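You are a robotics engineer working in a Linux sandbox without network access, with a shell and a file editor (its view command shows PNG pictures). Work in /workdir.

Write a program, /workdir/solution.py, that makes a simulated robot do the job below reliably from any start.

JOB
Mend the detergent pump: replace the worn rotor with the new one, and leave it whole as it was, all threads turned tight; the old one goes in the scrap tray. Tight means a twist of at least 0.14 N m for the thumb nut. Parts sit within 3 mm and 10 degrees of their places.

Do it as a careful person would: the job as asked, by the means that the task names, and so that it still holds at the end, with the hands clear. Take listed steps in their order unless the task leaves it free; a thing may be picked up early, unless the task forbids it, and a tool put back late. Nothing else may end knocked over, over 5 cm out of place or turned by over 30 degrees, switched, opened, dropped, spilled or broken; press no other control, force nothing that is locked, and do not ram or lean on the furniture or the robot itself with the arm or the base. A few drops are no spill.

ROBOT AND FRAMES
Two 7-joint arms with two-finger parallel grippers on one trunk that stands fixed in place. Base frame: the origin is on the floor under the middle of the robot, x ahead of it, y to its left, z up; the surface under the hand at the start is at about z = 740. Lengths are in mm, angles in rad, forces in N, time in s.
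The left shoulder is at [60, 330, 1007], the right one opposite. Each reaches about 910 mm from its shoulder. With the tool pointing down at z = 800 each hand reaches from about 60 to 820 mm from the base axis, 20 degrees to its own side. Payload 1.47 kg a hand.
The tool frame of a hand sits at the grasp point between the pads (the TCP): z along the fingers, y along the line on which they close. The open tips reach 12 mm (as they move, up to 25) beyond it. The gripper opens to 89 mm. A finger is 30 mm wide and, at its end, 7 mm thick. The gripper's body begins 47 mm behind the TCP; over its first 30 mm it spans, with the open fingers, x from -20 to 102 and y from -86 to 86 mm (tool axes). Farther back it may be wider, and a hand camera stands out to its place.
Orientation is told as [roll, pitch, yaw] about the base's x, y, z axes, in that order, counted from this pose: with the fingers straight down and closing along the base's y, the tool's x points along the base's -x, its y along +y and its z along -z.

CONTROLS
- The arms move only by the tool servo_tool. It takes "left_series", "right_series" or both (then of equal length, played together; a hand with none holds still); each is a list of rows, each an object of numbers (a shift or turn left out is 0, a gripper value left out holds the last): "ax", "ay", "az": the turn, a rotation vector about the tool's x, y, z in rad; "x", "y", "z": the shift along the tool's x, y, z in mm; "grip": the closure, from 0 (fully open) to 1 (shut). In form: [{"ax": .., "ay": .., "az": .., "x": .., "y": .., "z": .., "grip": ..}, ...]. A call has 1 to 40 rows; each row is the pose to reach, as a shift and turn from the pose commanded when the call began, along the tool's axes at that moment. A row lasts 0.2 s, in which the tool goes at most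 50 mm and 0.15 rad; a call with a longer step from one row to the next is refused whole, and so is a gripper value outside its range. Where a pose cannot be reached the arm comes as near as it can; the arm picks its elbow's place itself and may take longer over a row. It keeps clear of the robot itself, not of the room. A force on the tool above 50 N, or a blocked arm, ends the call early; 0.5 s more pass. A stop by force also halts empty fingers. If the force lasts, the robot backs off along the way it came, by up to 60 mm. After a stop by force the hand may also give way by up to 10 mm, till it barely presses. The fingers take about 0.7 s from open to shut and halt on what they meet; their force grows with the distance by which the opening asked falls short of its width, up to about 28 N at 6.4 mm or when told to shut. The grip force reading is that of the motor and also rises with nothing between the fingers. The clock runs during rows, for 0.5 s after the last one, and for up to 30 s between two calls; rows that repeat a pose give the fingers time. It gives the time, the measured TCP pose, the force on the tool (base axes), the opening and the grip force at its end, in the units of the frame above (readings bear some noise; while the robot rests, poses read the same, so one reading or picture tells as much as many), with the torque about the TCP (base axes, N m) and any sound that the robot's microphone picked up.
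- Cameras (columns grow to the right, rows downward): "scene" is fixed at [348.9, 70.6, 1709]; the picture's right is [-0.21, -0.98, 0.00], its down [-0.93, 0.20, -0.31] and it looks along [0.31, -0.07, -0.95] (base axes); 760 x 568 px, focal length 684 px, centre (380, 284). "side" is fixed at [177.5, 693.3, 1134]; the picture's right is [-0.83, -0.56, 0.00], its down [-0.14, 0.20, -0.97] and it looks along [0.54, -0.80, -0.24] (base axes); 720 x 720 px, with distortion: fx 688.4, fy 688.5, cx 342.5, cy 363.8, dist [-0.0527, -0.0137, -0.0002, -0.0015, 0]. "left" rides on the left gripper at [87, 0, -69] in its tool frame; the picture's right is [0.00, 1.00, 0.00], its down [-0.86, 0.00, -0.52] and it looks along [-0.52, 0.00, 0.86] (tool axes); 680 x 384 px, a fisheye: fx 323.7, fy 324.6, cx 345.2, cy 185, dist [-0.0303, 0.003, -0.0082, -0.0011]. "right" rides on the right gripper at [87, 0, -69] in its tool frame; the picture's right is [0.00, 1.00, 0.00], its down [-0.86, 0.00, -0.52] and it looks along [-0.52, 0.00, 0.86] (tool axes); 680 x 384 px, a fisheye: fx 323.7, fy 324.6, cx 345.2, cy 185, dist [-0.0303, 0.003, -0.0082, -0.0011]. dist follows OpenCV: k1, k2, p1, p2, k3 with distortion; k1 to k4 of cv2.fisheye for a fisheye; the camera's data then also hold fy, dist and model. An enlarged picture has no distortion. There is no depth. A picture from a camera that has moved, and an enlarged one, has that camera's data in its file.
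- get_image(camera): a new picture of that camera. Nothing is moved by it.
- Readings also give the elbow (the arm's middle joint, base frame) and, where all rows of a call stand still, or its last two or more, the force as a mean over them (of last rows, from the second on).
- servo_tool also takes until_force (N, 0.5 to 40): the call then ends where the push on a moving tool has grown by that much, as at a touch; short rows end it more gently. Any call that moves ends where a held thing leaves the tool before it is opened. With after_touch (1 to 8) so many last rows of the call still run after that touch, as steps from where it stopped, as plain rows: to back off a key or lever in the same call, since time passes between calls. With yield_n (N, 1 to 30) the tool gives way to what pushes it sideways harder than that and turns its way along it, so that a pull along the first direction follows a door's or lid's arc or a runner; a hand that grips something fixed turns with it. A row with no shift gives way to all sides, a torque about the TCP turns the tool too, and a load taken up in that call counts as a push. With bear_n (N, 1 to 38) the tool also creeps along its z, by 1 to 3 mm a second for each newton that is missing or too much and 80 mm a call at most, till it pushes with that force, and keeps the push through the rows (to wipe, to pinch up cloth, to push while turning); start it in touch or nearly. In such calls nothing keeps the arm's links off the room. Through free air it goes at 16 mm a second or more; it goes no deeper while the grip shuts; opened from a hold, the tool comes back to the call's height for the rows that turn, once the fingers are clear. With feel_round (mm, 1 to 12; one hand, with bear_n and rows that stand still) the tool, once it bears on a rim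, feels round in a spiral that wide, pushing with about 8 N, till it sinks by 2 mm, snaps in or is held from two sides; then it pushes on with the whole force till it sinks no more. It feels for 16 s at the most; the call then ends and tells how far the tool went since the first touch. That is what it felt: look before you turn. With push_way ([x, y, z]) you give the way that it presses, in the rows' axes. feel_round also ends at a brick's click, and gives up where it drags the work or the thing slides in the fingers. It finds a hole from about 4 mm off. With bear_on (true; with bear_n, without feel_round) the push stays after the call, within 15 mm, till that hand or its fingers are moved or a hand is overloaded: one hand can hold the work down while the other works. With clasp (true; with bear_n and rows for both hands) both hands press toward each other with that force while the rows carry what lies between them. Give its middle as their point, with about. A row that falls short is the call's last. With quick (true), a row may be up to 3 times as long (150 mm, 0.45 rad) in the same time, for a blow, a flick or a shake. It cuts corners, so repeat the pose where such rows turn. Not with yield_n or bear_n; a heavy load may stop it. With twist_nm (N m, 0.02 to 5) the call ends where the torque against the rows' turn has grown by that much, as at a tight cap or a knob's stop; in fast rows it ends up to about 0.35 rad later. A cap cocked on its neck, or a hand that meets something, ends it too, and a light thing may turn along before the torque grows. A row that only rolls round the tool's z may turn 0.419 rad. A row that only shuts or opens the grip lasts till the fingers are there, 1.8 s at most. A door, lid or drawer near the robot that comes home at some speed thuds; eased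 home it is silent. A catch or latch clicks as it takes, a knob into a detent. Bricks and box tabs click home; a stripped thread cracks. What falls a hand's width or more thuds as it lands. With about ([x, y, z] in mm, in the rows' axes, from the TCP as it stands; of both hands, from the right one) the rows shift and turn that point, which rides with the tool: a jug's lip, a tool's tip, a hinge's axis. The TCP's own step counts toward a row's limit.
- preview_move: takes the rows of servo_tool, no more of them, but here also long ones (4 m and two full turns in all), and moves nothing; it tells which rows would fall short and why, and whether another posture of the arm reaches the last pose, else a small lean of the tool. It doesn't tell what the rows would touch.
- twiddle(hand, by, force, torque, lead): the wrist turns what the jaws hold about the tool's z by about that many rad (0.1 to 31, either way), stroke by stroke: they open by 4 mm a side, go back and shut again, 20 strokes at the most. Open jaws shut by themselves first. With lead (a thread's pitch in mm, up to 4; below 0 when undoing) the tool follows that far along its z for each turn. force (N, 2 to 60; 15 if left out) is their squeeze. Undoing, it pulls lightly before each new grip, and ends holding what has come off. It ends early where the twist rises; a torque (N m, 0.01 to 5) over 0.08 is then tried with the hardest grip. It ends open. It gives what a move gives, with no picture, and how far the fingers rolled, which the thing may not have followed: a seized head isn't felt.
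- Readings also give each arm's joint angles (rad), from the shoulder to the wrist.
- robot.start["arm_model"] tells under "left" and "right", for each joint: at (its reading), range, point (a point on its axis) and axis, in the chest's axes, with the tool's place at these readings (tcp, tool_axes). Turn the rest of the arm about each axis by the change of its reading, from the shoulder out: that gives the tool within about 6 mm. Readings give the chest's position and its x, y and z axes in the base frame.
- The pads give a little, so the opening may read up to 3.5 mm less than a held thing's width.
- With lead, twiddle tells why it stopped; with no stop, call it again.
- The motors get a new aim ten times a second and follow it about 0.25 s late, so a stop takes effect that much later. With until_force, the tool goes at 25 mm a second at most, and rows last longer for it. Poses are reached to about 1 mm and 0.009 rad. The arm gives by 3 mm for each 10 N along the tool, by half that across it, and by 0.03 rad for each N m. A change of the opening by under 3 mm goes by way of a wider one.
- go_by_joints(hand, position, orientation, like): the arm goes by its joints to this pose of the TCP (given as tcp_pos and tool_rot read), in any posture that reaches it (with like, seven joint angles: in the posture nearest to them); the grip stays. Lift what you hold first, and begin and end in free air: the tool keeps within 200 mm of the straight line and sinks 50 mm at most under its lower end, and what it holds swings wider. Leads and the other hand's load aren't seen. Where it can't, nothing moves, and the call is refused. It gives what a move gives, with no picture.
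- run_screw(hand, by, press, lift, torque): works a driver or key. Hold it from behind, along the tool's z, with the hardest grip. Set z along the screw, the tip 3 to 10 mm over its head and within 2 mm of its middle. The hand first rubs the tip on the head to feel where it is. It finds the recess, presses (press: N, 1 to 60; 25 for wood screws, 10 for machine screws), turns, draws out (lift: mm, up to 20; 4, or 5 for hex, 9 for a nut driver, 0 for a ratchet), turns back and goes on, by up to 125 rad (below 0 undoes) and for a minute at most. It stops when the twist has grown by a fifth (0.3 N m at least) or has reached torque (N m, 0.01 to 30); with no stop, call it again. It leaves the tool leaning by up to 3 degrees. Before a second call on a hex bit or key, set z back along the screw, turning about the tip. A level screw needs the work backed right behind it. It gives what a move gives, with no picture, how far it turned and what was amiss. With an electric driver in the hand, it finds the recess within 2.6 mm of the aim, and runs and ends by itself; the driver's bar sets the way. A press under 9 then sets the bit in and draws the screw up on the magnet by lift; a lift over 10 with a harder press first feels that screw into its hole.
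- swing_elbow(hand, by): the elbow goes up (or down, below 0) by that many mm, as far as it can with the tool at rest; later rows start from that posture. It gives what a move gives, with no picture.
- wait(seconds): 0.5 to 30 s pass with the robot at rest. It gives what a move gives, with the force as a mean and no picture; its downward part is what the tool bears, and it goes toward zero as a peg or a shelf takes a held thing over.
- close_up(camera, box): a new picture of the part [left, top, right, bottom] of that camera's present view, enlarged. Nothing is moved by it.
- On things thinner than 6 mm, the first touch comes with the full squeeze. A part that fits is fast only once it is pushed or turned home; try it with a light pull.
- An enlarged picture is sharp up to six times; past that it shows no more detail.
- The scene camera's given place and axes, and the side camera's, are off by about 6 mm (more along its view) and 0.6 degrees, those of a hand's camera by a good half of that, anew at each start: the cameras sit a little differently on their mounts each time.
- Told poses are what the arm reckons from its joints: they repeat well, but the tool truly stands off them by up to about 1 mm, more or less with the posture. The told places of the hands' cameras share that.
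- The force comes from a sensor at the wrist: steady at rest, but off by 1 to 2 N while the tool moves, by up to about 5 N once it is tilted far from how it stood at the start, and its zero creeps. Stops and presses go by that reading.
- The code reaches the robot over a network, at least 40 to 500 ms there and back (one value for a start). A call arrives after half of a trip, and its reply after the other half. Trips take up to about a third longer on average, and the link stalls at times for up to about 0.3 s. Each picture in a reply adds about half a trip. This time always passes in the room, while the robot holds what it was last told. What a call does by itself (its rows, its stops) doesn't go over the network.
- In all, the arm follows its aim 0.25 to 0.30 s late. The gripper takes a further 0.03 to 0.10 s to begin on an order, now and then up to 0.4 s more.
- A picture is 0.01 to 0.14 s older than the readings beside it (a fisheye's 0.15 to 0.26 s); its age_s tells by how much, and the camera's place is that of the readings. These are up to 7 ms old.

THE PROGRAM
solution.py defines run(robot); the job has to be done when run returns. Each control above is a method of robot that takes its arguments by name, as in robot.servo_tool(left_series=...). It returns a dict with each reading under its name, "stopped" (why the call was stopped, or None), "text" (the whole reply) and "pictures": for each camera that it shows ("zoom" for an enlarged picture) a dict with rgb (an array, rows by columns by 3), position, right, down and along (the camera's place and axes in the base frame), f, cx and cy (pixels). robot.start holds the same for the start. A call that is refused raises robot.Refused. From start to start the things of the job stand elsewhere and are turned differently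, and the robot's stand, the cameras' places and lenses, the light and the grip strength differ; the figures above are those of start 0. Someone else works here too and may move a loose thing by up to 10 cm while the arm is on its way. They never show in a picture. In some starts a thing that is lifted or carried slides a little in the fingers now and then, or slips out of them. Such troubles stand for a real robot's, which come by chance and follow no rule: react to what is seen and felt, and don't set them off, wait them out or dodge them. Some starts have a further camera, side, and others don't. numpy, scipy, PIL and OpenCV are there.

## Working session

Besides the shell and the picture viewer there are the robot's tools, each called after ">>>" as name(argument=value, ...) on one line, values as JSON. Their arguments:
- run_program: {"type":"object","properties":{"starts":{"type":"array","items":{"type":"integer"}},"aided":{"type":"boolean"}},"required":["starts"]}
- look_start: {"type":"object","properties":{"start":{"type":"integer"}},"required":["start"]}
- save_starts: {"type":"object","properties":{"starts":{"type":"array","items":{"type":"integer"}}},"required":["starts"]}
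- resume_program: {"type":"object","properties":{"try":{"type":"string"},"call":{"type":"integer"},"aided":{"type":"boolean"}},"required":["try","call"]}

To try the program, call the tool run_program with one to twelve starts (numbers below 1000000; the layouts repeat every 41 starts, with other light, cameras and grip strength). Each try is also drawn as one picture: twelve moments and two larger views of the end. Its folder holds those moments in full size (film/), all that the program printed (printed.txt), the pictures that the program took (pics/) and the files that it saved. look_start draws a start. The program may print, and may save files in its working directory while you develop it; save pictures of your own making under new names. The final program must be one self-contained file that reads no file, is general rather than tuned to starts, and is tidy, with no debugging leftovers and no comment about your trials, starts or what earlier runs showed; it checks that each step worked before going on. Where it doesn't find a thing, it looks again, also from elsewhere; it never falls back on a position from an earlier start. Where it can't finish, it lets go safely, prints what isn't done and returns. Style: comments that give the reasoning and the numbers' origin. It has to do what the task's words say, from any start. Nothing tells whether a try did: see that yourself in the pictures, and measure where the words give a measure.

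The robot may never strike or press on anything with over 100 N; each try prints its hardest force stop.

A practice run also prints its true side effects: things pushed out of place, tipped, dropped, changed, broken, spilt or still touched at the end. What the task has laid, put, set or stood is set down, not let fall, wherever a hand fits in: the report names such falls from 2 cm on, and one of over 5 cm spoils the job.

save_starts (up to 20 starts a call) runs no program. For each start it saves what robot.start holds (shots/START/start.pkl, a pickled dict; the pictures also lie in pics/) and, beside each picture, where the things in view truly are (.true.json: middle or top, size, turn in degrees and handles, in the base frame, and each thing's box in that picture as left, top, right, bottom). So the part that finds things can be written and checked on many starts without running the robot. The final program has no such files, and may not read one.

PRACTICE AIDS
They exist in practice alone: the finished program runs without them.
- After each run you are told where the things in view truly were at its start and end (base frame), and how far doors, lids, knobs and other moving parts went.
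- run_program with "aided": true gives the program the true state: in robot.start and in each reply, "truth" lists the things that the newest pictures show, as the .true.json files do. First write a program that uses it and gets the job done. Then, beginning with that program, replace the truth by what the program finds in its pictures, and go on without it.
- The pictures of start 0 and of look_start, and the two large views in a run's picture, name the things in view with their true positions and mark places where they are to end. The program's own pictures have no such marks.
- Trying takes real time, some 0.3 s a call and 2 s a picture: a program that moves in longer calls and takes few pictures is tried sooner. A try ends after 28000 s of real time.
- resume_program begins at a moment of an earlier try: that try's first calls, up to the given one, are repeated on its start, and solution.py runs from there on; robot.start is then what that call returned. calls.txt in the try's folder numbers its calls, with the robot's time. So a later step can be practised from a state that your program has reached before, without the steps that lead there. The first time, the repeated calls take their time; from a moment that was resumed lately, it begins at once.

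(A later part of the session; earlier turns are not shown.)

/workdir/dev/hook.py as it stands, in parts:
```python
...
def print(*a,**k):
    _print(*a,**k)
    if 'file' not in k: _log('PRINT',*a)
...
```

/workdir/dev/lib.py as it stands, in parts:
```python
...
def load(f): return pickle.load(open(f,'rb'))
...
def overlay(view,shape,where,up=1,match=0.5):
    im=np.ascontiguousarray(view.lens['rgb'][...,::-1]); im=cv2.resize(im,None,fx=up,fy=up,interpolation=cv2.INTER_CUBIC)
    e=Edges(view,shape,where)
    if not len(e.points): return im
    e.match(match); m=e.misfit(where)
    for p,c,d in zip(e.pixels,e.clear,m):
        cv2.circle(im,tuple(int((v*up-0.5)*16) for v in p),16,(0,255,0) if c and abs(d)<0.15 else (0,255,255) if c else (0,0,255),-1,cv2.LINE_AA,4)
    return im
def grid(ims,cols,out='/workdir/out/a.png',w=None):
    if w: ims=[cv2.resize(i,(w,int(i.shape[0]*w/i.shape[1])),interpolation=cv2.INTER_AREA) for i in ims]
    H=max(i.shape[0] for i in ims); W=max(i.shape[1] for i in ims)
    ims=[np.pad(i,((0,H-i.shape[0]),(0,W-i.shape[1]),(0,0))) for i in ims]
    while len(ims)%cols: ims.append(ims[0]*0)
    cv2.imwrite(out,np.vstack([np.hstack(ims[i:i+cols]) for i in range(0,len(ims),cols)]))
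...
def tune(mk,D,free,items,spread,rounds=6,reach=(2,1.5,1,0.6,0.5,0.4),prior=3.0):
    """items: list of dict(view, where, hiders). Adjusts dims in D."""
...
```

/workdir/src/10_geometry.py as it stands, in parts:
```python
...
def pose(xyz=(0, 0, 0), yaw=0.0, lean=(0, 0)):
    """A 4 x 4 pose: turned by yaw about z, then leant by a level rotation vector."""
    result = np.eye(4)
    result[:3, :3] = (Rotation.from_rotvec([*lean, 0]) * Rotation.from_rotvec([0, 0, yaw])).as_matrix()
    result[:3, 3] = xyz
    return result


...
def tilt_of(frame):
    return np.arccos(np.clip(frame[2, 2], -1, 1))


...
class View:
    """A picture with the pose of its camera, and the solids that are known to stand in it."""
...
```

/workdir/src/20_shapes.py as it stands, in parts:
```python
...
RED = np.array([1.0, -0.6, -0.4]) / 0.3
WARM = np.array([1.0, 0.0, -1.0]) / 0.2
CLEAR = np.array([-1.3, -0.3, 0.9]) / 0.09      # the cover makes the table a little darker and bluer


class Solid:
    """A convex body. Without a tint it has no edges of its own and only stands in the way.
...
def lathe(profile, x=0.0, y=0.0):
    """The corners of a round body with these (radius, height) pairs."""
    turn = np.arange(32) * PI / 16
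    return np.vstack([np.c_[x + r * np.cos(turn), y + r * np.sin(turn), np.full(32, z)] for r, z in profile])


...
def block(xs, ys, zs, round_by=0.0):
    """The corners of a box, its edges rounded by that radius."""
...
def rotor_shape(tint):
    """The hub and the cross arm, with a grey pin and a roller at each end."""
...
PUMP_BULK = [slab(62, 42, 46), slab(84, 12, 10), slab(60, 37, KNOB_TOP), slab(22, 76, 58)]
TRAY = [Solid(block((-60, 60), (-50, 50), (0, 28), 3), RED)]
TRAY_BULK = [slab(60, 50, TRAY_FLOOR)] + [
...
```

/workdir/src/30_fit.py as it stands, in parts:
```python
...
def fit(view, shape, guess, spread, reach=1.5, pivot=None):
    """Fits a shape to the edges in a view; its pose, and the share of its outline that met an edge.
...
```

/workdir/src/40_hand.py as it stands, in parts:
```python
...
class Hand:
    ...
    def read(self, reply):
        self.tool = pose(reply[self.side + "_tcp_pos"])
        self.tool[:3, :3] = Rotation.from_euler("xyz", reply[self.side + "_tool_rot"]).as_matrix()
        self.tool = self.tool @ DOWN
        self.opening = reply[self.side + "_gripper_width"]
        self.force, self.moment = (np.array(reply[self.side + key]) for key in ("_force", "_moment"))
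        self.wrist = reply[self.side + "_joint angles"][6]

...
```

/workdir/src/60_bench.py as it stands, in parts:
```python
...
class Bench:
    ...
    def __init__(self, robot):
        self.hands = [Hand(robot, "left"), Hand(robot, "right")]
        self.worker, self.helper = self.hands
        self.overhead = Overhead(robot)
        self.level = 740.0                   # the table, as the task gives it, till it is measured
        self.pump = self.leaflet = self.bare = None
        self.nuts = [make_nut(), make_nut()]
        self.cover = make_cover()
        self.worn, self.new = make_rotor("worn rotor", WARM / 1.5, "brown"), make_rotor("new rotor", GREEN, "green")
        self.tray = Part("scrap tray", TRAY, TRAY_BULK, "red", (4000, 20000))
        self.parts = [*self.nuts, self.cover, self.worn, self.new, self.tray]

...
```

```bash
cd /workdir; sed -n '1725,1810p' runs/013_start0/log.txt | cut -c1-170; sed -n '23,45p' runs/013_start0/log.txt | cut -c1-170; cat runs/013_start0/printed.txt; sed -n '198,210p' runs/013_start0/calls.txt | cut -c1-200
```

```text
1839.5 c1408 STEP tighten ['thumb nut']
1842.3 c1409    . l 9  [519.2, 195.9, 812.9] j7 1.747 w 45.2 F [-0.2, -0.1, 0.3] M [0.03, -0.03, 0.05]  
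1842.3 c1410   fit v033 spot q0.98 [520.2 196.1 740. ] y-90.1 t0.0 moved [0.17 0.16 0.05]
1842.3 c1410 SPOT thumb nut [520.2 196.1 740. ] y-90.1 t0.0 | T [520.0, 196.0] z740.0 y-97.0 t0
1843.9 c1411    . l 4  [519.5, 196.1, 787.3] j7 1.703 w 45.2 F [-0.3, 0.0, 0.4] M [0.02, -0.05, 0.05]  
1846.2 c1412    . l 8 {'until_force': 5} [519.7, 195.8, 767.9] j7 1.669 w 45.2 F [-0.6, -0.4, 0.6] M [0.04, -0.11, 0.05]  
1846.2 c1413   fit v034 spot q0.96 [519.9 194.7 740.2] y-90.1 t0.0 moved [-0.33 -0.42  0.19]
1846.2 c1413 SPOT thumb nut [519.9 194.7 740. ] y-90.1 t0.0 | T [520.0, 196.0] z740.0 y-97.0 t0
1847.6 c1414    . l 1  [519.5, 195.9, 768.0] j7 1.67 w 20.4 F [-0.5, -0.1, 0.4] M [0.02, -0.08, 0.06]  
1850.5 c1415    . l 11  [620.7, 159.2, 853.2] j7 1.532 w 20.4 F [-0.6, -0.2, 0.2] M [0.05, -0.09, 0.05]  
1850.5 c1416   fit v035 check_hold q0.94 [620.7 158.8 825.2] y-90.2 t0.2 moved [-0.    0.94 -0.04]
1850.5 c1416 HOLD thumb nut [  0.3  -0.  -28. ] y-0.0 t0.0 at [620.7 158.8 825.2] y-90.2 t0.2 | T [620.0, 159.0] z825.0 y-113.0 t1
1852.1 c1417    . l 4  [620.3, 158.2, 847.3] j7 1.531 w 20.4 F [-0.6, -0.1, 0.1] M [0.02, -0.08, 0.05]  
1855.4 c1418    . l 15 {'until_force': 4} [620.1, 158.3, 835.9] j7 1.524 w 20.4 F [-0.4, -0.1, 0.5] M [0.01, -0.09, 0.07] stopped in row 14 (left hand): the force on the 
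1856.4 c1419    . l 1  [620.0, 158.3, 835.8] j7 1.524 w 33.2 F [-0.6, -0.1, 0.2] M [0.03, -0.09, 0.06]  
1857.8 c1420    . l 4  [620.4, 158.2, 864.6] j7 1.546 w 33.2 F [-0.5, -0.2, 0.3] M [0.03, -0.06, 0.06]  
1859.7 c1421    . l 6  [619.8, 157.8, 859.7] j7 1.854 w 32.4 F [-0.5, -0.1, 0.2] M [0.03, -0.07, 0.05]  
1859.7 c1422   fit v036 measure_nut q0.78 [620.2 157.9 807.8] y0.0 t0.0 moved [ 0.03 -0.01  5.78]
1859.7 c1422   fit v036 measure_nut q1.00 [620.2 157.9 807.9] y0.0 t0.0 moved [ 0.01 -0.    3.85]
1859.7 c1422   fit v036 measure_nut q1.00 [620.2 157.9 807.9] y0.0 t0.0 moved [0.   0.   1.86]
1859.7 c1422   fit v036 measure_nut q1.00 [620.2 157.9 807.9] y0.0 t0.0 moved [ 0.    0.01 -0.13]
1859.7 c1422 NUT 67.85 | T [620.0, 158.0] z808.0 y-113.0 t0
1863.2 c1423    . l 13 {'until_force': 5} [620.4, 158.1, 836.1] j7 1.838 w 32.4 F [-0.5, -0.2, 0.3] M [0.03, -0.08, 0.06]  
1864.6 c1424    . l 4  [620.8, 157.4, 836.3] j7 2.723 w 30.4 F [-0.5, -0.2, 0.3] M [0.03, -0.07, 0.05]  
1865.4 c1425    . l 1  [620.6, 158.1, 835.8] j7 2.719 w 30.4 F [-0.4, 0.0, 0.1] M [0.01, -0.06, 0.05]  
1866.7 c1426    . l 1  [620.5, 157.8, 835.9] j7 2.717 w 21.6 F [-0.6, -0.7, 0.4] M [-0.01, -0.06, 0.05]  
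1871.9 c1427    . l 14 {'twist_nm': 0.12} [620.5, 158.4, 834.8] j7 -2.424 w 21.6 F [-0.2, 0.0, 0.2] M [0.0, -0.1, 0.04]  
1875.6 c1428    . l 14  [619.8, 157.8, 836.8] j7 2.377 w 29.6 F [-0.5, -0.1, 0.1] M [0.02, -0.08, 0.06]  
1877.3 c1429    . l 1  [619.6, 157.6, 834.5] j7 2.377 w 29.6 F [-0.5, 0.0, 0.1] M [0.01, -0.09, 0.06]  
1878.3 c1430    . l 1  [619.8, 158.1, 834.5] j7 2.377 w 21.6 F [0.5, 0.9, 0.3] M [0.03, -0.1, 0.06]  
1882.9 c1431    . l 14 {'twist_nm': 0.12} [619.8, 158.2, 833.6] j7 -2.773 w 21.6 F [0.6, -0.5, 0.3] M [0.01, -0.11, 0.03]  
1886.7 c1432    . l 15  [619.8, 157.6, 835.0] j7 2.356 w 30.4 F [-0.5, -0.4, 0.5] M [0.06, -0.09, 0.06]  
1888.3 c1433    . l 1  [620.1, 157.7, 834.5] j7 2.351 w 30.4 F [-0.6, -0.2, 0.3] M [0.04, -0.09, 0.06]  
1889.4 c1434    . l 1  [620.5, 157.9, 833.4] j7 2.353 w 21.6 F [2.1, -0.3, 0.3] M [0.04, -0.05, 0.05]  
1894.1 c1435    . l 14 {'twist_nm': 0.12} [620.6, 158.3, 832.5] j7 -2.796 w 21.6 F [0.7, 0.2, 0.3] M [0.01, -0.1, 0.03]  
1898.7 c1436    . l 15  [620.2, 157.8, 834.0] j7 2.347 w 29.6 F [-0.5, 0.1, 0.2] M [0.0, -0.07, 0.05]  
1899.5 c1437    . l 1  [620.1, 157.9, 833.0] j7 2.34 w 29.6 F [-0.4, -0.2, 0.3] M [0.04, -0.06, 0.06]  
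1900.8 c1438    . l 1  [620.2, 158.0, 833.1] j7 2.34 w 22.0 F [-0.1, 0.3, 0.6] M [0.02, -0.09, 0.07]  
1905.0 c1439    . l 14 {'twist_nm': 0.12} [620.4, 158.1, 832.2] j7 -2.813 w 22.0 F [0.8, 2.5, 0.3] M [0.06, -0.06, 0.04]  
1908.8 c1440    . l 15  [620.3, 158.1, 833.2] j7 2.361 w 29.6 F [-0.2, 0.0, 0.6] M [0.03, -0.03, 0.07]  
1909.6 c1441    . l 1  [620.1, 158.0, 833.0] j7 2.356 w 29.6 F [-0.4, -0.2, 0.3] M [0.04, -0.07, 0.05]  
1910.7 c1442    . l 1  [620.2, 158.2, 833.1] j7 2.356 w 21.6 F [0.0, 0.1, 0.3] M [0.05, -0.09, 0.04]  
1915.3 c1443    . l 14 {'twist_nm': 0.12} [619.9, 158.3, 832.4] j7 -2.798 w 21.6 F [1.3, 3.0, 0.3] M [0.01, -0.12, 0.08]  
1919.3 c1444    . l 15  [619.4, 157.9, 832.6] j7 2.354 w 29.6 F [-0.2, -0.2, 0.2] M [0.04, -0.05, 0.05]  
1920.1 c1445    . l 1  [619.8, 158.0, 831.6] j7 2.351 w 29.6 F [-0.5, -0.3, 0.2] M [0.06, -0.08, 0.05]  
1921.1 c1446    . l 1  [620.1, 158.1, 831.8] j7 2.351 w 21.2 F [1.2, 0.3, 0.1] M [0.03, -0.03, 0.07]  
1924.5 c1447    . l 14 {'twist_nm': 0.12} [620.4, 158.2, 830.9] j7 -2.789 w 21.2 F [0.8, 3.6, 0.3] M [-0.01, -0.02, 0.08]  
1928.4 c1448    . l 15  [620.3, 157.5, 832.4] j7 2.344 w 30.0 F [-0.3, -0.3, 0.1] M [0.05, -0.06, 0.06]  
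1929.2 c1449    . l 1  [620.5, 157.7, 831.3] j7 2.34 w 30.0 F [-0.4, -0.1, 0.3] M [0.03, -0.07, 0.05]  
1930.2 c1450    . l 1  [620.6, 157.8, 831.3] j7 2.34 w 20.8 F [-1.7, -0.1, 1.2] M [0.12, -0.06, 0.07]  
1934.0 c1451    . l 14 {'twist_nm': 0.12} [620.2, 158.7, 830.6] j7 -1.511 w 20.4 F [0.7, 0.1, 0.4] M [0.08, -0.03, 0.0] stopped in row 12 (left hand): the torque grew by 
1935.2 c1452    . l 3  [620.2, 158.7, 830.6] j7 -1.51 w 20.4 F [-1.6, 0.3, 0.7] M [-0.08, -0.2, 0.08]  
1936.5 c1453    . l 3  [620.2, 158.7, 830.6] j7 -1.51 w 20.4 F [0.1, -0.8, 0.4] M [0.08, 0.02, 0.05]  
1937.7 c1454    . l 3  [620.2, 158.7, 830.6] j7 -1.51 w 20.4 F [-1.2, -0.6, 1.0] M [0.1, 0.01, 0.1]  
1937.7 c1454 TWIST 0.077 w 20.4 j7 -1.51
1938.5 c1455    . l 1  [620.3, 158.6, 830.6] j7 -1.637 w 20.4 F [-0.6, -0.3, 0.5] M [-0.07, -0.04, 0.18]  
1939.7 c1456    . l 3  [620.2, 158.6, 830.6] j7 -1.639 w 20.4 F [1.0, -0.9, 0.1] M [0.14, 0.05, 0.03]  
1941.0 c1457    . l 3  [620.2, 158.6, 830.6] j7 -1.641 w 20.4 F [1.3, -1.0, 0.2] M [0.04, 0.01, 0.08]  
1942.2 c1458    . l 3  [620.2, 158.6, 830.6] j7 -1.641 w 20.4 F [-1.3, 0.3, 1.2] M [-0.08, -0.11, 0.12]  
1942.2 c1458 TWIST 0.077 w 20.4 j7 -1.641
1943.0 c1459    . l 1  [620.3, 158.6, 830.6] j7 -1.773 w 20.4 F [0.7, -0.7, 0.3] M [0.18, -0.12, 0.23]  
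1944.2 c1460    . l 3  [620.3, 158.6, 830.6] j7 -1.777 w 20.4 F [1.1, -1.2, 0.4] M [0.07, -0.17, 0.07]  
1945.5 c1461    . l 3  [620.3, 158.6, 830.6] j7 -1.777 w 20.4 F [-0.2, 0.1, 0.7] M [0.0, 0.03, 0.17]  
1946.7 c1462    . l 3  [620.3, 158.6, 830.6] j7 -1.777 w 20.4 F [0.5, -0.5, 0.3] M [0.08, 0.12, 0.07]  
1946.7 c1462 TWIST 0.103 w 20.4 j7 -1.777
1947.6 c1463    . l 1  [620.3, 158.6, 830.6] j7 -1.906 w 20.4 F [-0.1, -0.5, 0.5] M [-0.08, -0.26, 0.36]  
1948.8 c1464    . l 3  [620.4, 158.5, 830.5] j7 -1.909 w 20.4 F [0.9, -0.4, 0.3] M [0.05, -0.05, 0.26]  
1950.0 c1465    . l 3  [620.3, 158.5, 830.5] j7 -1.913 w 20.4 F [-1.6, 0.9, 1.7] M [-0.04, -0.01, 0.25]  
1951.2 c1466    . l 3  [620.4, 158.5, 830.5] j7 -1.913 w 20.4 F [-1.1, 0.6, 1.2] M [0.06, 0.01, 0.21]  
1951.2 c1466 TWIST 0.240 w 20.4 j7 -1.913
1952.3 c1467    . l 1  [620.4, 158.5, 830.5] j7 -1.913 w 29.6 F [-0.4, 0.0, 0.3] M [0.01, -0.07, 0.05]  
1953.7 c1468    . l 4  [620.4, 158.5, 854.6] j7 -1.909 w 29.6 F [-0.3, -0.3, 0.4] M [0.06, -0.05, 0.06]  
1953.7 c1469   fit v037 measure_nut q0.98 [620.2 157.9 802.3] y0.0 t0.0 moved [-0.03  0.03  0.26]
1953.7 c1469   fit v037 measure_nut q0.98 [620.1 157.9 802.3] y0.0 t0.0 moved [-0.04  0.03 -1.73]
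1953.7 c1469   fit v037 measure_nut q0.98 [620.1 157.9 802.3] y0.0 t0.0 moved [-0.04  0.02 -3.72]
1953.7 c1469   fit v037 measure_nut q0.29 [620.2 157.9 805.2] y0.0 t0.0 moved [-0.03  0.01 -2.76]
1953.7 c1469 NUT 62.26 | T [620.0, 158.0] z802.0 y-146.0 t0
1953.7 c1469 STEP withdraw []
1957.6 c1470    . l 15  [320.4, 481.9, 989.5] j7 -1.695 w 29.6 F [-0.2, -0.3, 0.3] M [0.05, -0.03, 0.06]  
1957.6 c1470 PRINT The pump is mended.
  31.4 c21 STEP take_off ['thumb nut']
  37.6 c22    . l 23  [467.4, 274.9, 923.4] j7 -0.302 w 32.0 F [0.1, 0.3, 0.3] M [-0.04, 0.01, -0.01]  
  42.7 c23    . l 22  [619.4, 61.9, 853.2] j7 -2.429 w 32.0 F [-0.1, 0.3, 0.2] M [-0.04, -0.01, 0.0]  
  42.7 c24   fit v007 measure_nut q0.99 [619.9  61.8 802.8] y0.0 t0.0 moved [ 0.06 -0.07  0.84]
  42.7 c24   fit v007 measure_nut q1.00 [619.9  61.8 802.8] y0.0 t0.0 moved [ 0.06 -0.07 -1.15]
  42.7 c24   fit v007 measure_nut q0.99 [619.9  61.8 802.9] y0.0 t0.0 moved [ 0.05 -0.07 -3.14]
  42.7 c24   fit v007 measure_nut q0.37 [619.8  61.9 806.2] y0.0 t0.0 moved [-0.01 -0.01 -1.81]
  42.7 c24 NUT 62.85 | T [620.0, 62.0] z802.0 y-90.0 t0
  46.0 c25    . l 12 {'until_force': 5} [619.6, 61.7, 830.2] j7 -2.436 w 32.0 F [0.1, 0.0, 0.3] M [-0.01, 0.0, -0.01]  
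  47.5 c26    . l 2  [619.7, 61.7, 830.3] j7 -2.786 w 30.0 F [-0.1, -0.1, 0.2] M [0.01, -0.01, -0.01]  
  48.4 c27    . l 1  [619.7, 61.7, 830.2] j7 -2.786 w 30.0 F [-0.2, 0.0, 0.2] M [-0.01, -0.03, 0.0]  
  49.4 c28    . l 1  [619.7, 62.0, 830.2] j7 -2.784 w 21.6 F [0.2, 1.2, 0.2] M [-0.11, 0.05, 0.03]  
  52.8 c29    . l 14  [619.6, 61.9, 831.3] j7 2.48 w 21.6 F [0.6, 1.4, 0.3] M [-0.06, -0.01, 0.02]  
  56.5 c30    . l 14  [619.4, 61.6, 830.2] j7 -2.501 w 29.6 F [0.0, 0.0, -0.1] M [-0.02, 0.01, 0.0]  
  57.3 c31    . l 1  [619.7, 62.1, 831.3] j7 -2.499 w 29.6 F [0.0, 0.1, 0.1] M [-0.03, 0.0, 0.0]  
  58.3 c32    . l 1  [619.8, 61.8, 831.4] j7 -2.498 w 20.4 F [0.3, -0.4, 0.0] M [-0.07, 0.01, 0.01]  
  61.7 c33    . l 14  [619.8, 61.9, 832.4] j7 2.8 w 20.4 F [-1.3, 0.0, 2.5] M [0.08, -0.08, -0.02]  
  65.5 c34    . l 15  [619.7, 61.0, 831.3] j7 -2.499 w 29.6 F [-0.4, -0.4, 0.4] M [0.04, -0.05, -0.01]  
  66.4 c35    . l 1  [620.1, 62.5, 832.5] j7 -2.496 w 29.6 F [-0.1, 0.1, 0.1] M [-0.02, -0.02, -0.01]  
  67.6 c36    . l 1  [620.1, 62.0, 832.5] j7 -2.496 w 21.2 F [0.4, -0.3, 0.0] M [-0.11, -0.05, -0.01]  
  71.0 c37    . l 14  [620.0, 62.0, 833.1] j7 2.793 w 20.8 F [-0.8, 0.5, 2.3] M [-0.03, 0.01, -0.02]  
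  74.9 c38    . l 15  [620.4, 61.9, 833.1] j7 -2.491 w 29.6 F [0.0, -0.2, 0.4] M [0.0, -0.03, -0.01]  
  75.7 c39    . l 1  [620.2, 61.9, 832.5] j7 -2.494 w 29.6 F [-0.1, 0.3, 0.2] M [-0.05, -0.01, -0.01]  
the new rotor is not where it was; trying again
the nut doesn't get tight; trying again
the nut doesn't get tight; trying again
the nut doesn't get tight; trying again
the nut doesn't get tight; trying again
The pump is mended.
t 1957.6 views 37
198 388.2 s servo_tool
199 389.8 s servo_tool
200 390.8 s servo_tool
201 394.7 s servo_tool
202 399.0 s servo_tool
203 399.8 s servo_tool
204 400.8 s servo_tool
205 404.0 s servo_tool
206 405.3 s servo_tool
207 406.5 s servo_tool
208 407.7 s servo_tool
209 408.5 s servo_tool
210 409.8 s servo_tool
```

```bash
cd /workdir; cat dev/lib.py; sed -n '17,22p;130,149p' runs/013_start0/log.txt | cut -c1-190; ls runs/013_start0/pics | head -80; cat shots/0/pics/000_scene.true.json | head -80
```

```text
import glob,pickle,os,sys
for f in sorted(glob.glob('/workdir/src/*.py')): exec(compile(open(f).read(),f,'exec'))
np.set_printoptions(suppress=True,precision=2,linewidth=150)
def load(f): return pickle.load(open(f,'rb'))
def tr(p,name):
    return [t for t in p['truth'] if t['name']==name and 'centre' in t]
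def overlay(view,shape,where,up=1,match=0.5):
    im=np.ascontiguousarray(view.lens['rgb'][...,::-1]); im=cv2.resize(im,None,fx=up,fy=up,interpolation=cv2.INTER_CUBIC)
    e=Edges(view,shape,where)
    if not len(e.points): return im
    e.match(match); m=e.misfit(where)
    for p,c,d in zip(e.pixels,e.clear,m):
        cv2.circle(im,tuple(int((v*up-0.5)*16) for v in p),16,(0,255,0) if c and abs(d)<0.15 else (0,255,255) if c else (0,0,255),-1,cv2.LINE_AA,4)
    return im
def grid(ims,cols,out='/workdir/out/a.png',w=None):
    if w: ims=[cv2.resize(i,(w,int(i.shape[0]*w/i.shape[1])),interpolation=cv2.INTER_AREA) for i in ims]
    H=max(i.shape[0] for i in ims); W=max(i.shape[1] for i in ims)
    ims=[np.pad(i,((0,H-i.shape[0]),(0,W-i.shape[1]),(0,0))) for i in ims]
    while len(ims)%cols: ims.append(ims[0]*0)
    cv2.imwrite(out,np.vstack([np.hstack(ims[i:i+cols]) for i in range(0,len(ims),cols)]))
from scipy.spatial import cKDTree
def tune(mk,D,free,items,spread,rounds=6,reach=(2,1.5,1,0.6,0.5,0.4),prior=3.0):
    """items: list of dict(view, where, hiders). Adjusts dims in D."""
    for it in range(rounds):
        rc=reach[min(it,len(reach)-1)]
        S=mk(D); SS=[mk({**D,k:D[k]+0.1}) for k in free]
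        H=np.eye(len(free))/prior**2*0.01; g=np.zeros(len(free)); tot=[]
        for I in items:
            v=I['view']; hid=I.get('hiders',()); sp=np.array(I.get('spread',spread),float)
            w,q=fit(v,S,I['where'],sp,reach=rc); I['where']=w; I['q']=q
            e=Edges(v,S,w); e.match(rc); r=e.misfit(w); ok=e.clear
            def mis(S2,w2):
                e2=Edges(v,S2,w2,spacing=0.5)
                key=lambda px,n,t:np.c_[px,n*30,t*30]
                d,j=cKDTree(key(e2.pixels,e2.outward,e2.tints)).query(key(e.pixels,e.outward,e.tints))
                out=((e.found-e2.pixels[j])*e2.outward[j]).sum(1)/e.scale
                return out
            r0=mis(S,w); J=np.stack([np.clip((mis(S2,w)-r0)/0.1,-2,2) for S2 in SS],1)
            P=np.stack([(e.misfit(w@nudge(np.eye(6)[i]*sp[i]*1e-2))-r)/1e-2 for i in range(6) if sp[i]>0],1)
            wt=e.weight/np.sqrt(1+((r)/max(0.35*rc,0.12))**2)
            J*=wt[:,None]; P*=wt[:,None]; rr=r*wt
            A=P@np.linalg.solve(P.T@P+np.eye(P.shape[1])*0.06,P.T)
            J2=J-A@J; H+=J.T@J2; g+=J2.T@rr; tot+=list(r[ok])
        st=-np.linalg.solve(H,g)
        for k,s in zip(free,st): D[k]=round(float(D[k]+np.clip(s,-1.5,1.5)),2)
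        print(it,'mad %.3f'%np.median(np.abs(tot)),'q %.2f'%np.mean([I['q'] for I in items]),{k:D[k] for k in free},flush=True)
    return D

def tool_of(p):
    T=np.eye(4); T[:3,:3]=p['R']; T[:3,3]=p['tcp']; return T
_a=np.arctan2(0.517,0.856); M0=np.eye(4); M0[:3,:3]=np.array([[0,1,0],[-np.cos(_a),0,-np.sin(_a)],[-np.sin(_a),0,np.cos(_a)]]).T; M0[:3,3]=[86.5,0,-68.6]
  27.5 c16 STEP find_loose []
  31.4 c17    . l 16  [320.4, 481.5, 990.2] j7 1.545 w 0.0 F [0.0, 0.0, 0.4] M [0.01, -0.01, 0.0]  
  31.4 c19   fit v005 recognise q0.92 [574.5 -32.9 739.3] y140.7 t0.4 moved [ 0.47 -0.57 -0.73]
  31.4 c19 HUNT new rotor [574.5 -32.9 740. ] y140.7 t0.4 | T [572.0, -35.0] z740.0 y-40.0 t0
  31.4 c21   fit v006 recognise q0.73 [ 659.  -156.   737.8] y175.3 t1.3 moved [-0.96 -1.35 -2.19]
  31.4 c21 HUNT scrap tray [ 659. -156.  740.] y175.3 t1.3 
 230.9 c114 STEP scrap []
 233.4 c115    . l 9  [620.2, 109.7, 866.4] j7 1.408 w 32.0 F [-0.3, 0.1, -0.1] M [-0.01, -0.05, 0.02]  
 233.4 c116   fit v012 spot q0.99 [620.  110.2 786.1] y89.9 t0.1 moved [-0.02  0.29  0.09]
 233.4 c116 SPOT worn rotor [620.  110.2 786. ] y89.9 t0.0 | T [620.0, 110.0] z786.0 y-90.0 t0
 235.0 c117    . l 4  [620.0, 109.8, 842.7] j7 1.396 w 32.0 F [-0.1, 0.0, 0.4] M [0.0, -0.02, 0.01]  
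 237.1 c118    . l 7 {'until_force': 5} [620.2, 109.4, 824.7] j7 1.389 w 32.0 F [-0.1, 0.1, 0.3] M [-0.02, -0.02, 0.01]  
 238.3 c119    . l 1  [620.1, 109.2, 824.5] j7 1.398 w 16.0 F [-0.1, 0.1, 0.2] M [-0.03, -0.02, 0.01]  
 240.7 c120    . l 9 {'until_force': 14} [620.0, 109.8, 842.6] j7 1.408 w 16.0 F [0.0, 0.1, 0.0] M [-0.01, -0.01, 0.0]  
 245.8 c121    . l 22  [644.7, -144.3, 826.2] j7 -0.279 w 16.0 F [-0.3, -0.1, 0.0] M [0.02, -0.05, 0.0]  
 245.8 c122   fit v013 spot q0.72 [ 654.1 -159.2  740.3] y174.8 t1.3 moved [ 0.09 -0.18  0.26]
 245.8 c122 SPOT scrap tray [ 654.1 -159.2  740. ] y174.8 t0.0 | T [655.0, -158.0] z740.0 y175.0 t0
 245.8 c123   fit v014 check_hold q0.57 [ 651.  -149.7  788.7] y-38.9 t11.3 moved [-0.12  0.07  0.06]
 245.8 c123   fit v014 check_hold q0.57 [ 655.8 -153.8  792.6] y-38.6 t22.9 moved [ 1.1  -0.93  2.65]
 245.8 c123 HOLD worn rotor [ -7.5   0.1 -35.9] y-179.6 t11.3 at [ 655.8 -153.8  792.6] y-38.6 t22.9 | T [649.0, -148.0] z784.0 y141.0 t11
 247.9 c124    . l 4  [646.5, -152.8, 827.8] j7 -0.25 w 16.0 F [-0.1, 0.1, 0.2] M [-0.01, -0.01, 0.0]  
 249.6 c125    . l 5  [646.7, -153.2, 793.0] j7 -0.258 w 16.0 F [-0.2, 0.2, 0.2] M [-0.02, -0.04, 0.0]  
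 252.3 c126    . l 14 {'until_force': 3} [647.5, -152.8, 786.5] j7 -0.257 w 16.0 F [0.0, 0.1, 0.9] M [0.02, 0.0, 0.0] stopped in row 11 (left hand): the force on the tool changed by as much 
 253.3 c127    . l 1  [647.5, -152.8, 786.4] j7 -0.257 w 27.6 F [0.0, -0.1, 0.3] M [0.01, -0.01, 0.0]  
 254.8 c128    . l 4  [643.2, -149.6, 812.1] j7 -0.271 w 27.6 F [-0.2, 0.2, 0.1] M [-0.02, -0.05, 0.0]  
 254.8 c128 STEP fit_rotor []
000_left.json
000_left.png
000_right.json
000_right.png
000_scene.json
000_scene.png
000_side.json
000_side.png
004_scene.json
004_scene.png
007_zoom.json
007_zoom.png
009_zoom.json
009_zoom.png
011_zoom.json
011_zoom.png
014_zoom.json
014_zoom.png
016_zoom.json
016_zoom.png
023_scene.json
023_scene.png
024_zoom.json
024_zoom.png
025_scene.json
025_scene.png
026_zoom.json
026_zoom.png
031_zoom.json
031_zoom.png
076_zoom.json
076_zoom.png
085_zoom.json
085_zoom.png
1049_zoom.json
1049_zoom.png
127_zoom.json
127_zoom.png
1345_zoom.json
1345_zoom.png
139_zoom.json
139_zoom.png
146_zoom.json
146_zoom.png
1476_zoom.json
1476_zoom.png
1479_zoom.json
1479_zoom.png
1482_zoom.json
1482_zoom.png
1485_zoom.json
1485_zoom.png
1491_zoom.json
1491_zoom.png
1539_zoom.json
1539_zoom.png
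153_zoom.json
153_zoom.png
154_zoom.json
154_zoom.png
162_zoom.json
162_zoom.png
165_zoom.json
165_zoom.png
168_left.json
168_left.png
169_zoom.json
169_zoom.png
171_zoom.json
171_zoom.png
175_zoom.json
175_zoom.png
178_zoom.json
178_zoom.png
185_zoom.json
185_zoom.png
188_zoom.json
188_zoom.png
191_zoom.json
191_zoom.png
{"time_s": 0.0, "things": [{"name": "new rotor", "centre": [572.0, -35.0, 753.0], "size": [47.0, 16.0, 25.0], "yaw": -40.0, "tilt": 0, "foot_top_z": [740.0, 765.0], "box": [417, 321, 436, 351]}, {"name": "pump cover", "centre": [620.0, 110.0, 809.0], "size": [120.0, 72.0, 22.0], "yaw": -90.0, "tilt": 0, "foot_top_z": [798.0, 820.0], "box": [274, 283, 367, 349]}, {"name": "thumb nut", "centre": [620.0, 158.0, 810.0], "size": [22.0, 22.0, 16.0], "yaw": -90.0, "tilt": 0, "foot_top_z": [802.0, 818.0], "box": [276, 312, 294, 329]}, {"name": "thumb nut", "centre": [620.0, 62.0, 810.0], "size": [22.0, 22.0, 16.0], "yaw": -90.0, "tilt": 0, "foot_top_z": [802.0, 818.0], "box": [345, 297, 362, 315]}, {"name": "worn rotor", "centre": [620.0, 110.0, 799.0], "size": [47.0, 16.0, 25.0], "yaw": -90.0, "tilt": 0, "foot_top_z": [786.0, 811.0], "box": [304, 308, 337, 325]}, {"name": "scrap tray", "top": [655.0, -158.0, 744.0], "size": [114.0, 94.0], "yaw": 175.0}, {"name": "scrap tray", "centre": [655.0, -158.0, 754.0], "size": [120.0, 100.0, 28.0], "yaw": 175.0, "tilt": 0, "foot_top_z": [740.0, 768.0], "box": [455, 221, 536, 307]}]}
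```

```bash
cd /workdir; cat >> dev/lib.py <<'E'
def vload(f):
    p=load(f); lens=dict(p['lens']); lens['rgb']=cv2.imdecode(p['png'],1)
    v=View(lens,p['camera'],[(Solid(c),w) for c,w in p['hiders']]); v.p=p
    return v
E
cat > dev/t8.py <<'E'
exec(open('/workdir/dev/lib.py').read())
ims=[]
for n in (6,13):
    v=vload('runs/013_start0/v%03d.pkl'%n)
    w,q=fit(v,TRAY,v.p['guess'],[2,2,1,0.005,0.005,0.1],3); print(q,w[:3,3])
    ims.append(overlay(v,TRAY,w,match=1.5))
v=vload('runs/013_start0/v014.pkl'); ims.append(np.ascontiguousarray(v.lens['rgb'][...,::-1]))
grid(ims,3,w=640)
E
python dev/t8.py
```

```text
0.735 [ 659.02 -155.95  737.98]
0.8511904761904762 [ 654.52 -158.81  741.48]
```

View /workdir/out/a.png

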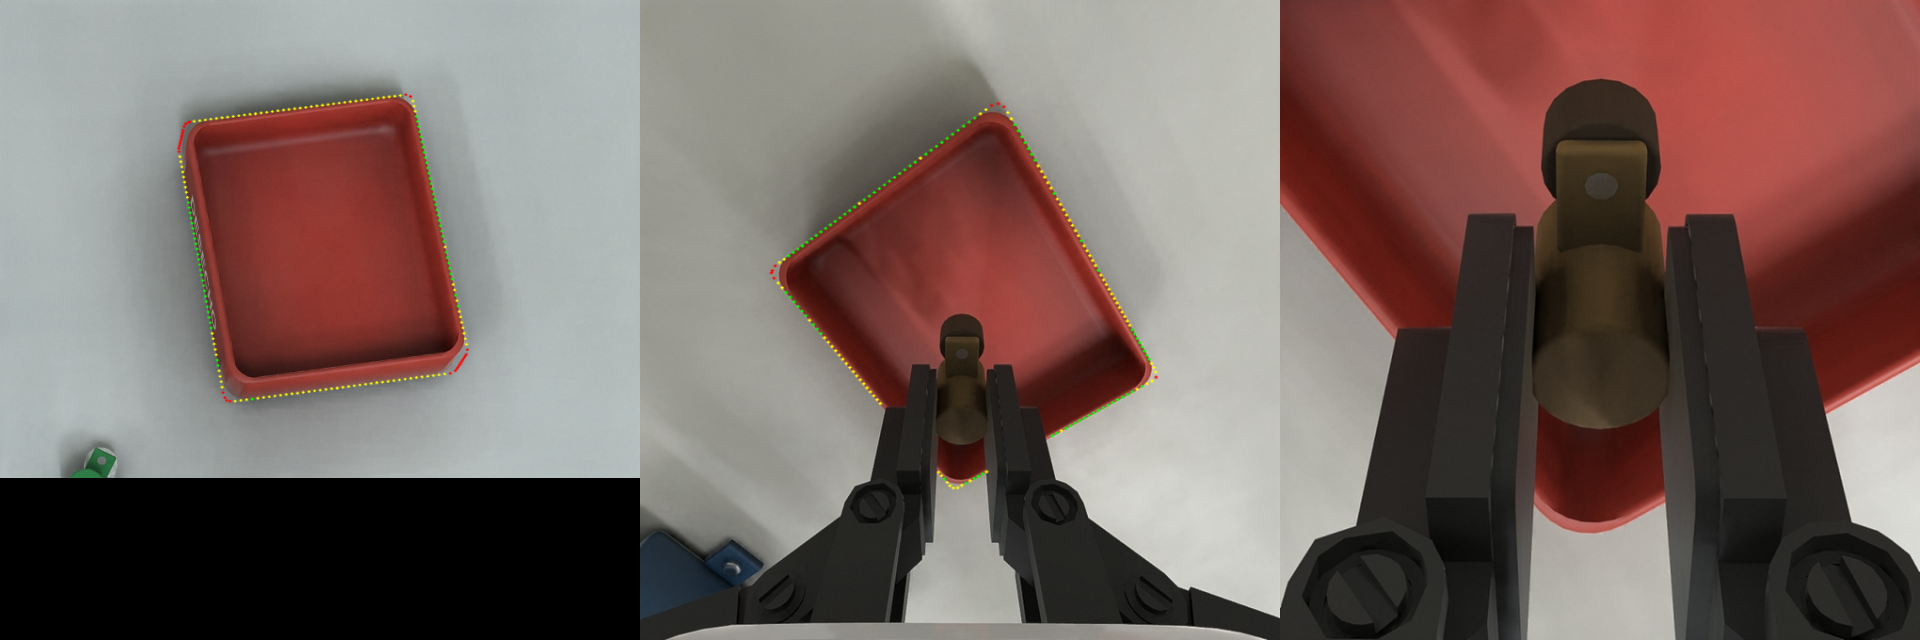

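```bash
cd /workdir; cat > dev/t8.py <<'E'
exec(open('/workdir/dev/lib.py').read())
def mk(D):
    c=[lathe([(D['r']-D['taper'],D['z0']),(D['r'],D['z1'])],x*(D['x']-D['r']),y*(D['y']-D['r'])) for x in (-1,1) for y in (-1,1)]
    return [Solid(np.vstack(c),RED)]
items=[]
for n in (6,13):
    v=vload('runs/013_start0/v%03d.pkl'%n)
    items.append(dict(view=v,where=v.p['guess'],spread=[2,2,0.5 if n==13 else 8,0.002,0.002,0.1]))
items[1]['where']=pose([655,-158,740],np.radians(175))
D=dict(r=8,taper=1,z0=1,z1=27.5,x=60,y=50)
tune(mk,D,['r','taper','x','y'],items,[2,2,1,0.005,0.005,0.1],reach=(3,2,1.5,1,1,1))
print([I['where'][:3,3] for I in items])
grid([overlay(I['view'],mk(D),I['where'],match=1.5) for I in items],2,w=800)
E
python dev/t8.py
```

```text
0 mad 0.115 q 0.79 {'r': 9.5, 'taper': 1.06, 'x': 60.09, 'y': 50.14}
1 mad 0.104 q 0.90 {'r': 9.92, 'taper': 0.87, 'x': 60.12, 'y': 50.27}
2 mad 0.055 q 0.90 {'r': 9.95, 'taper': 0.61, 'x': 60.04, 'y': 50.3}
3 mad 0.072 q 0.92 {'r': 9.96, 'taper': 0.44, 'x': 59.98, 'y': 50.3}
4 mad 0.074 q 0.92 {'r': 9.97, 'taper': 0.32, 'x': 59.92, 'y': 50.3}
5 mad 0.072 q 0.94 {'r': 9.97, 'taper': 0.25, 'x': 59.88, 'y': 50.29}
[array([ 663.93, -159.59,  722.  ]), array([ 654.37, -158.69,  739.45])]
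```

View /workdir/out/a.png

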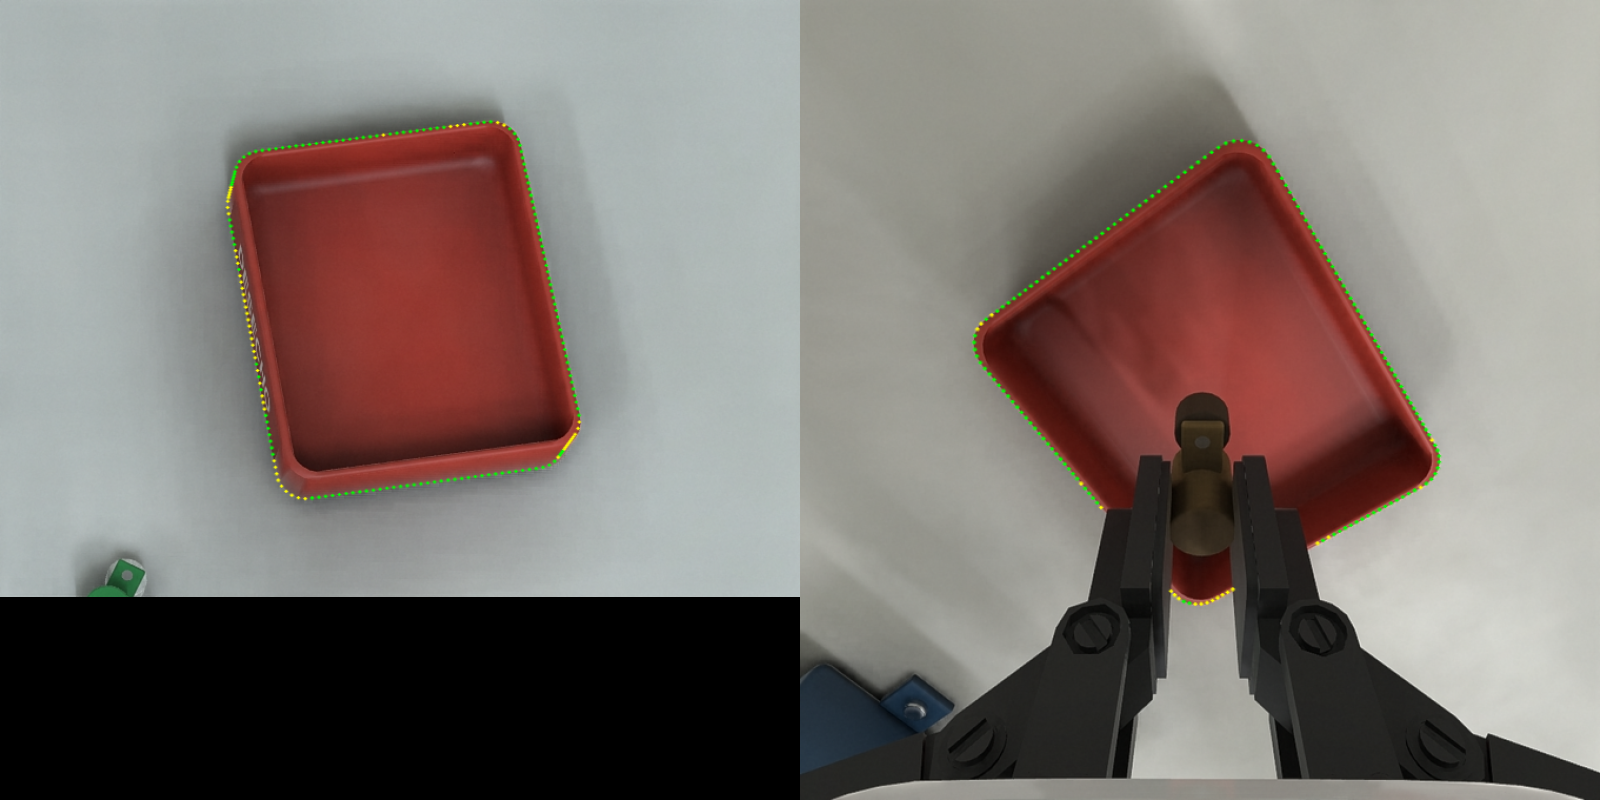

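```bash
cd /workdir; python - <<'E'
import json,glob,collections
c=collections.Counter()
for f in glob.glob('shots/*/pics/000_scene.true.json'):
    for t in json.load(open(f))['things']:
        c[t['name'],tuple(t['size'])]+=1
print(c)
E
python - <<'E'
import re
def sub(f,a,b):
    s=open(f).read(); assert s.count(a)==1,(f,a,s.count(a)); open(f,'w').write(s.replace(a,b))
f='/workdir/src/20_shapes.py'
sub(f,"TRAY = [Solid(block((-60, 60), (-50, 50), (0, 28), 3), RED)]","TRAY = [Solid(np.vstack([lathe([(10, 1), (10, 27.5)], x, y) for x in (-50, 50) for y in (-40, 40)]), RED)]")
sub(f,"WARM = np.array([1.0, 0.0, -1.0]) / 0.2\n","WARM = np.array([1.0, 0.0, -1.0]) / 0.2\nOCHRE = np.array([0.0, 1.0, -1.0]) / 0.2        # shows on the red tray as well as on the table\n")
sub('/workdir/src/60_bench.py','WARM / 1.5','OCHRE')
E
cat > dev/t8.py <<'E'
exec(open('/workdir/dev/lib.py').read())
ims=[]
for n in (12,14):
    v=vload('runs/013_start0/v%03d.pkl'%n)
    g=v.p['guess']
    if n==14: g=pose([649,-148,785.5])@pose(lean=(0,0)); g[:3,:3]=v.p['guess'][:3,:3]; g[:3,3]=[651,-149.7,788.7]
    S=rotor_shape(OCHRE)
    w,q=fit(v,S,g,[2,2,2,0.05,0.05,0.1],1.5); print(q,w[:3,3],np.degrees(tilt_of(w)))
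    ims.append(overlay(v,S,w,match=0.5))
grid(ims,2,w=700)
E
python dev/t8.py
```

```text
Counter({('thumb nut', (22.0, 22.0, 16.0)): 40, ('new rotor', (47.0, 16.0, 25.0)): 20, ('pump cover', (120.0, 72.0, 22.0)): 20, ('worn rotor', (47.0, 16.0, 25.0)): 20, ('scrap tray', (114.0, 94.0)): 20, ('scrap tray', (120.0, 100.0, 28.0)): 16, ('leaflet', (420.0, 193.0, 265.0)): 2})
0.986013986013986 [619.97 110.76 786.9 ] 0.4648944180782428
0.8705882352941177 [ 651.35 -150.01  790.03] 10.752882184842651
```

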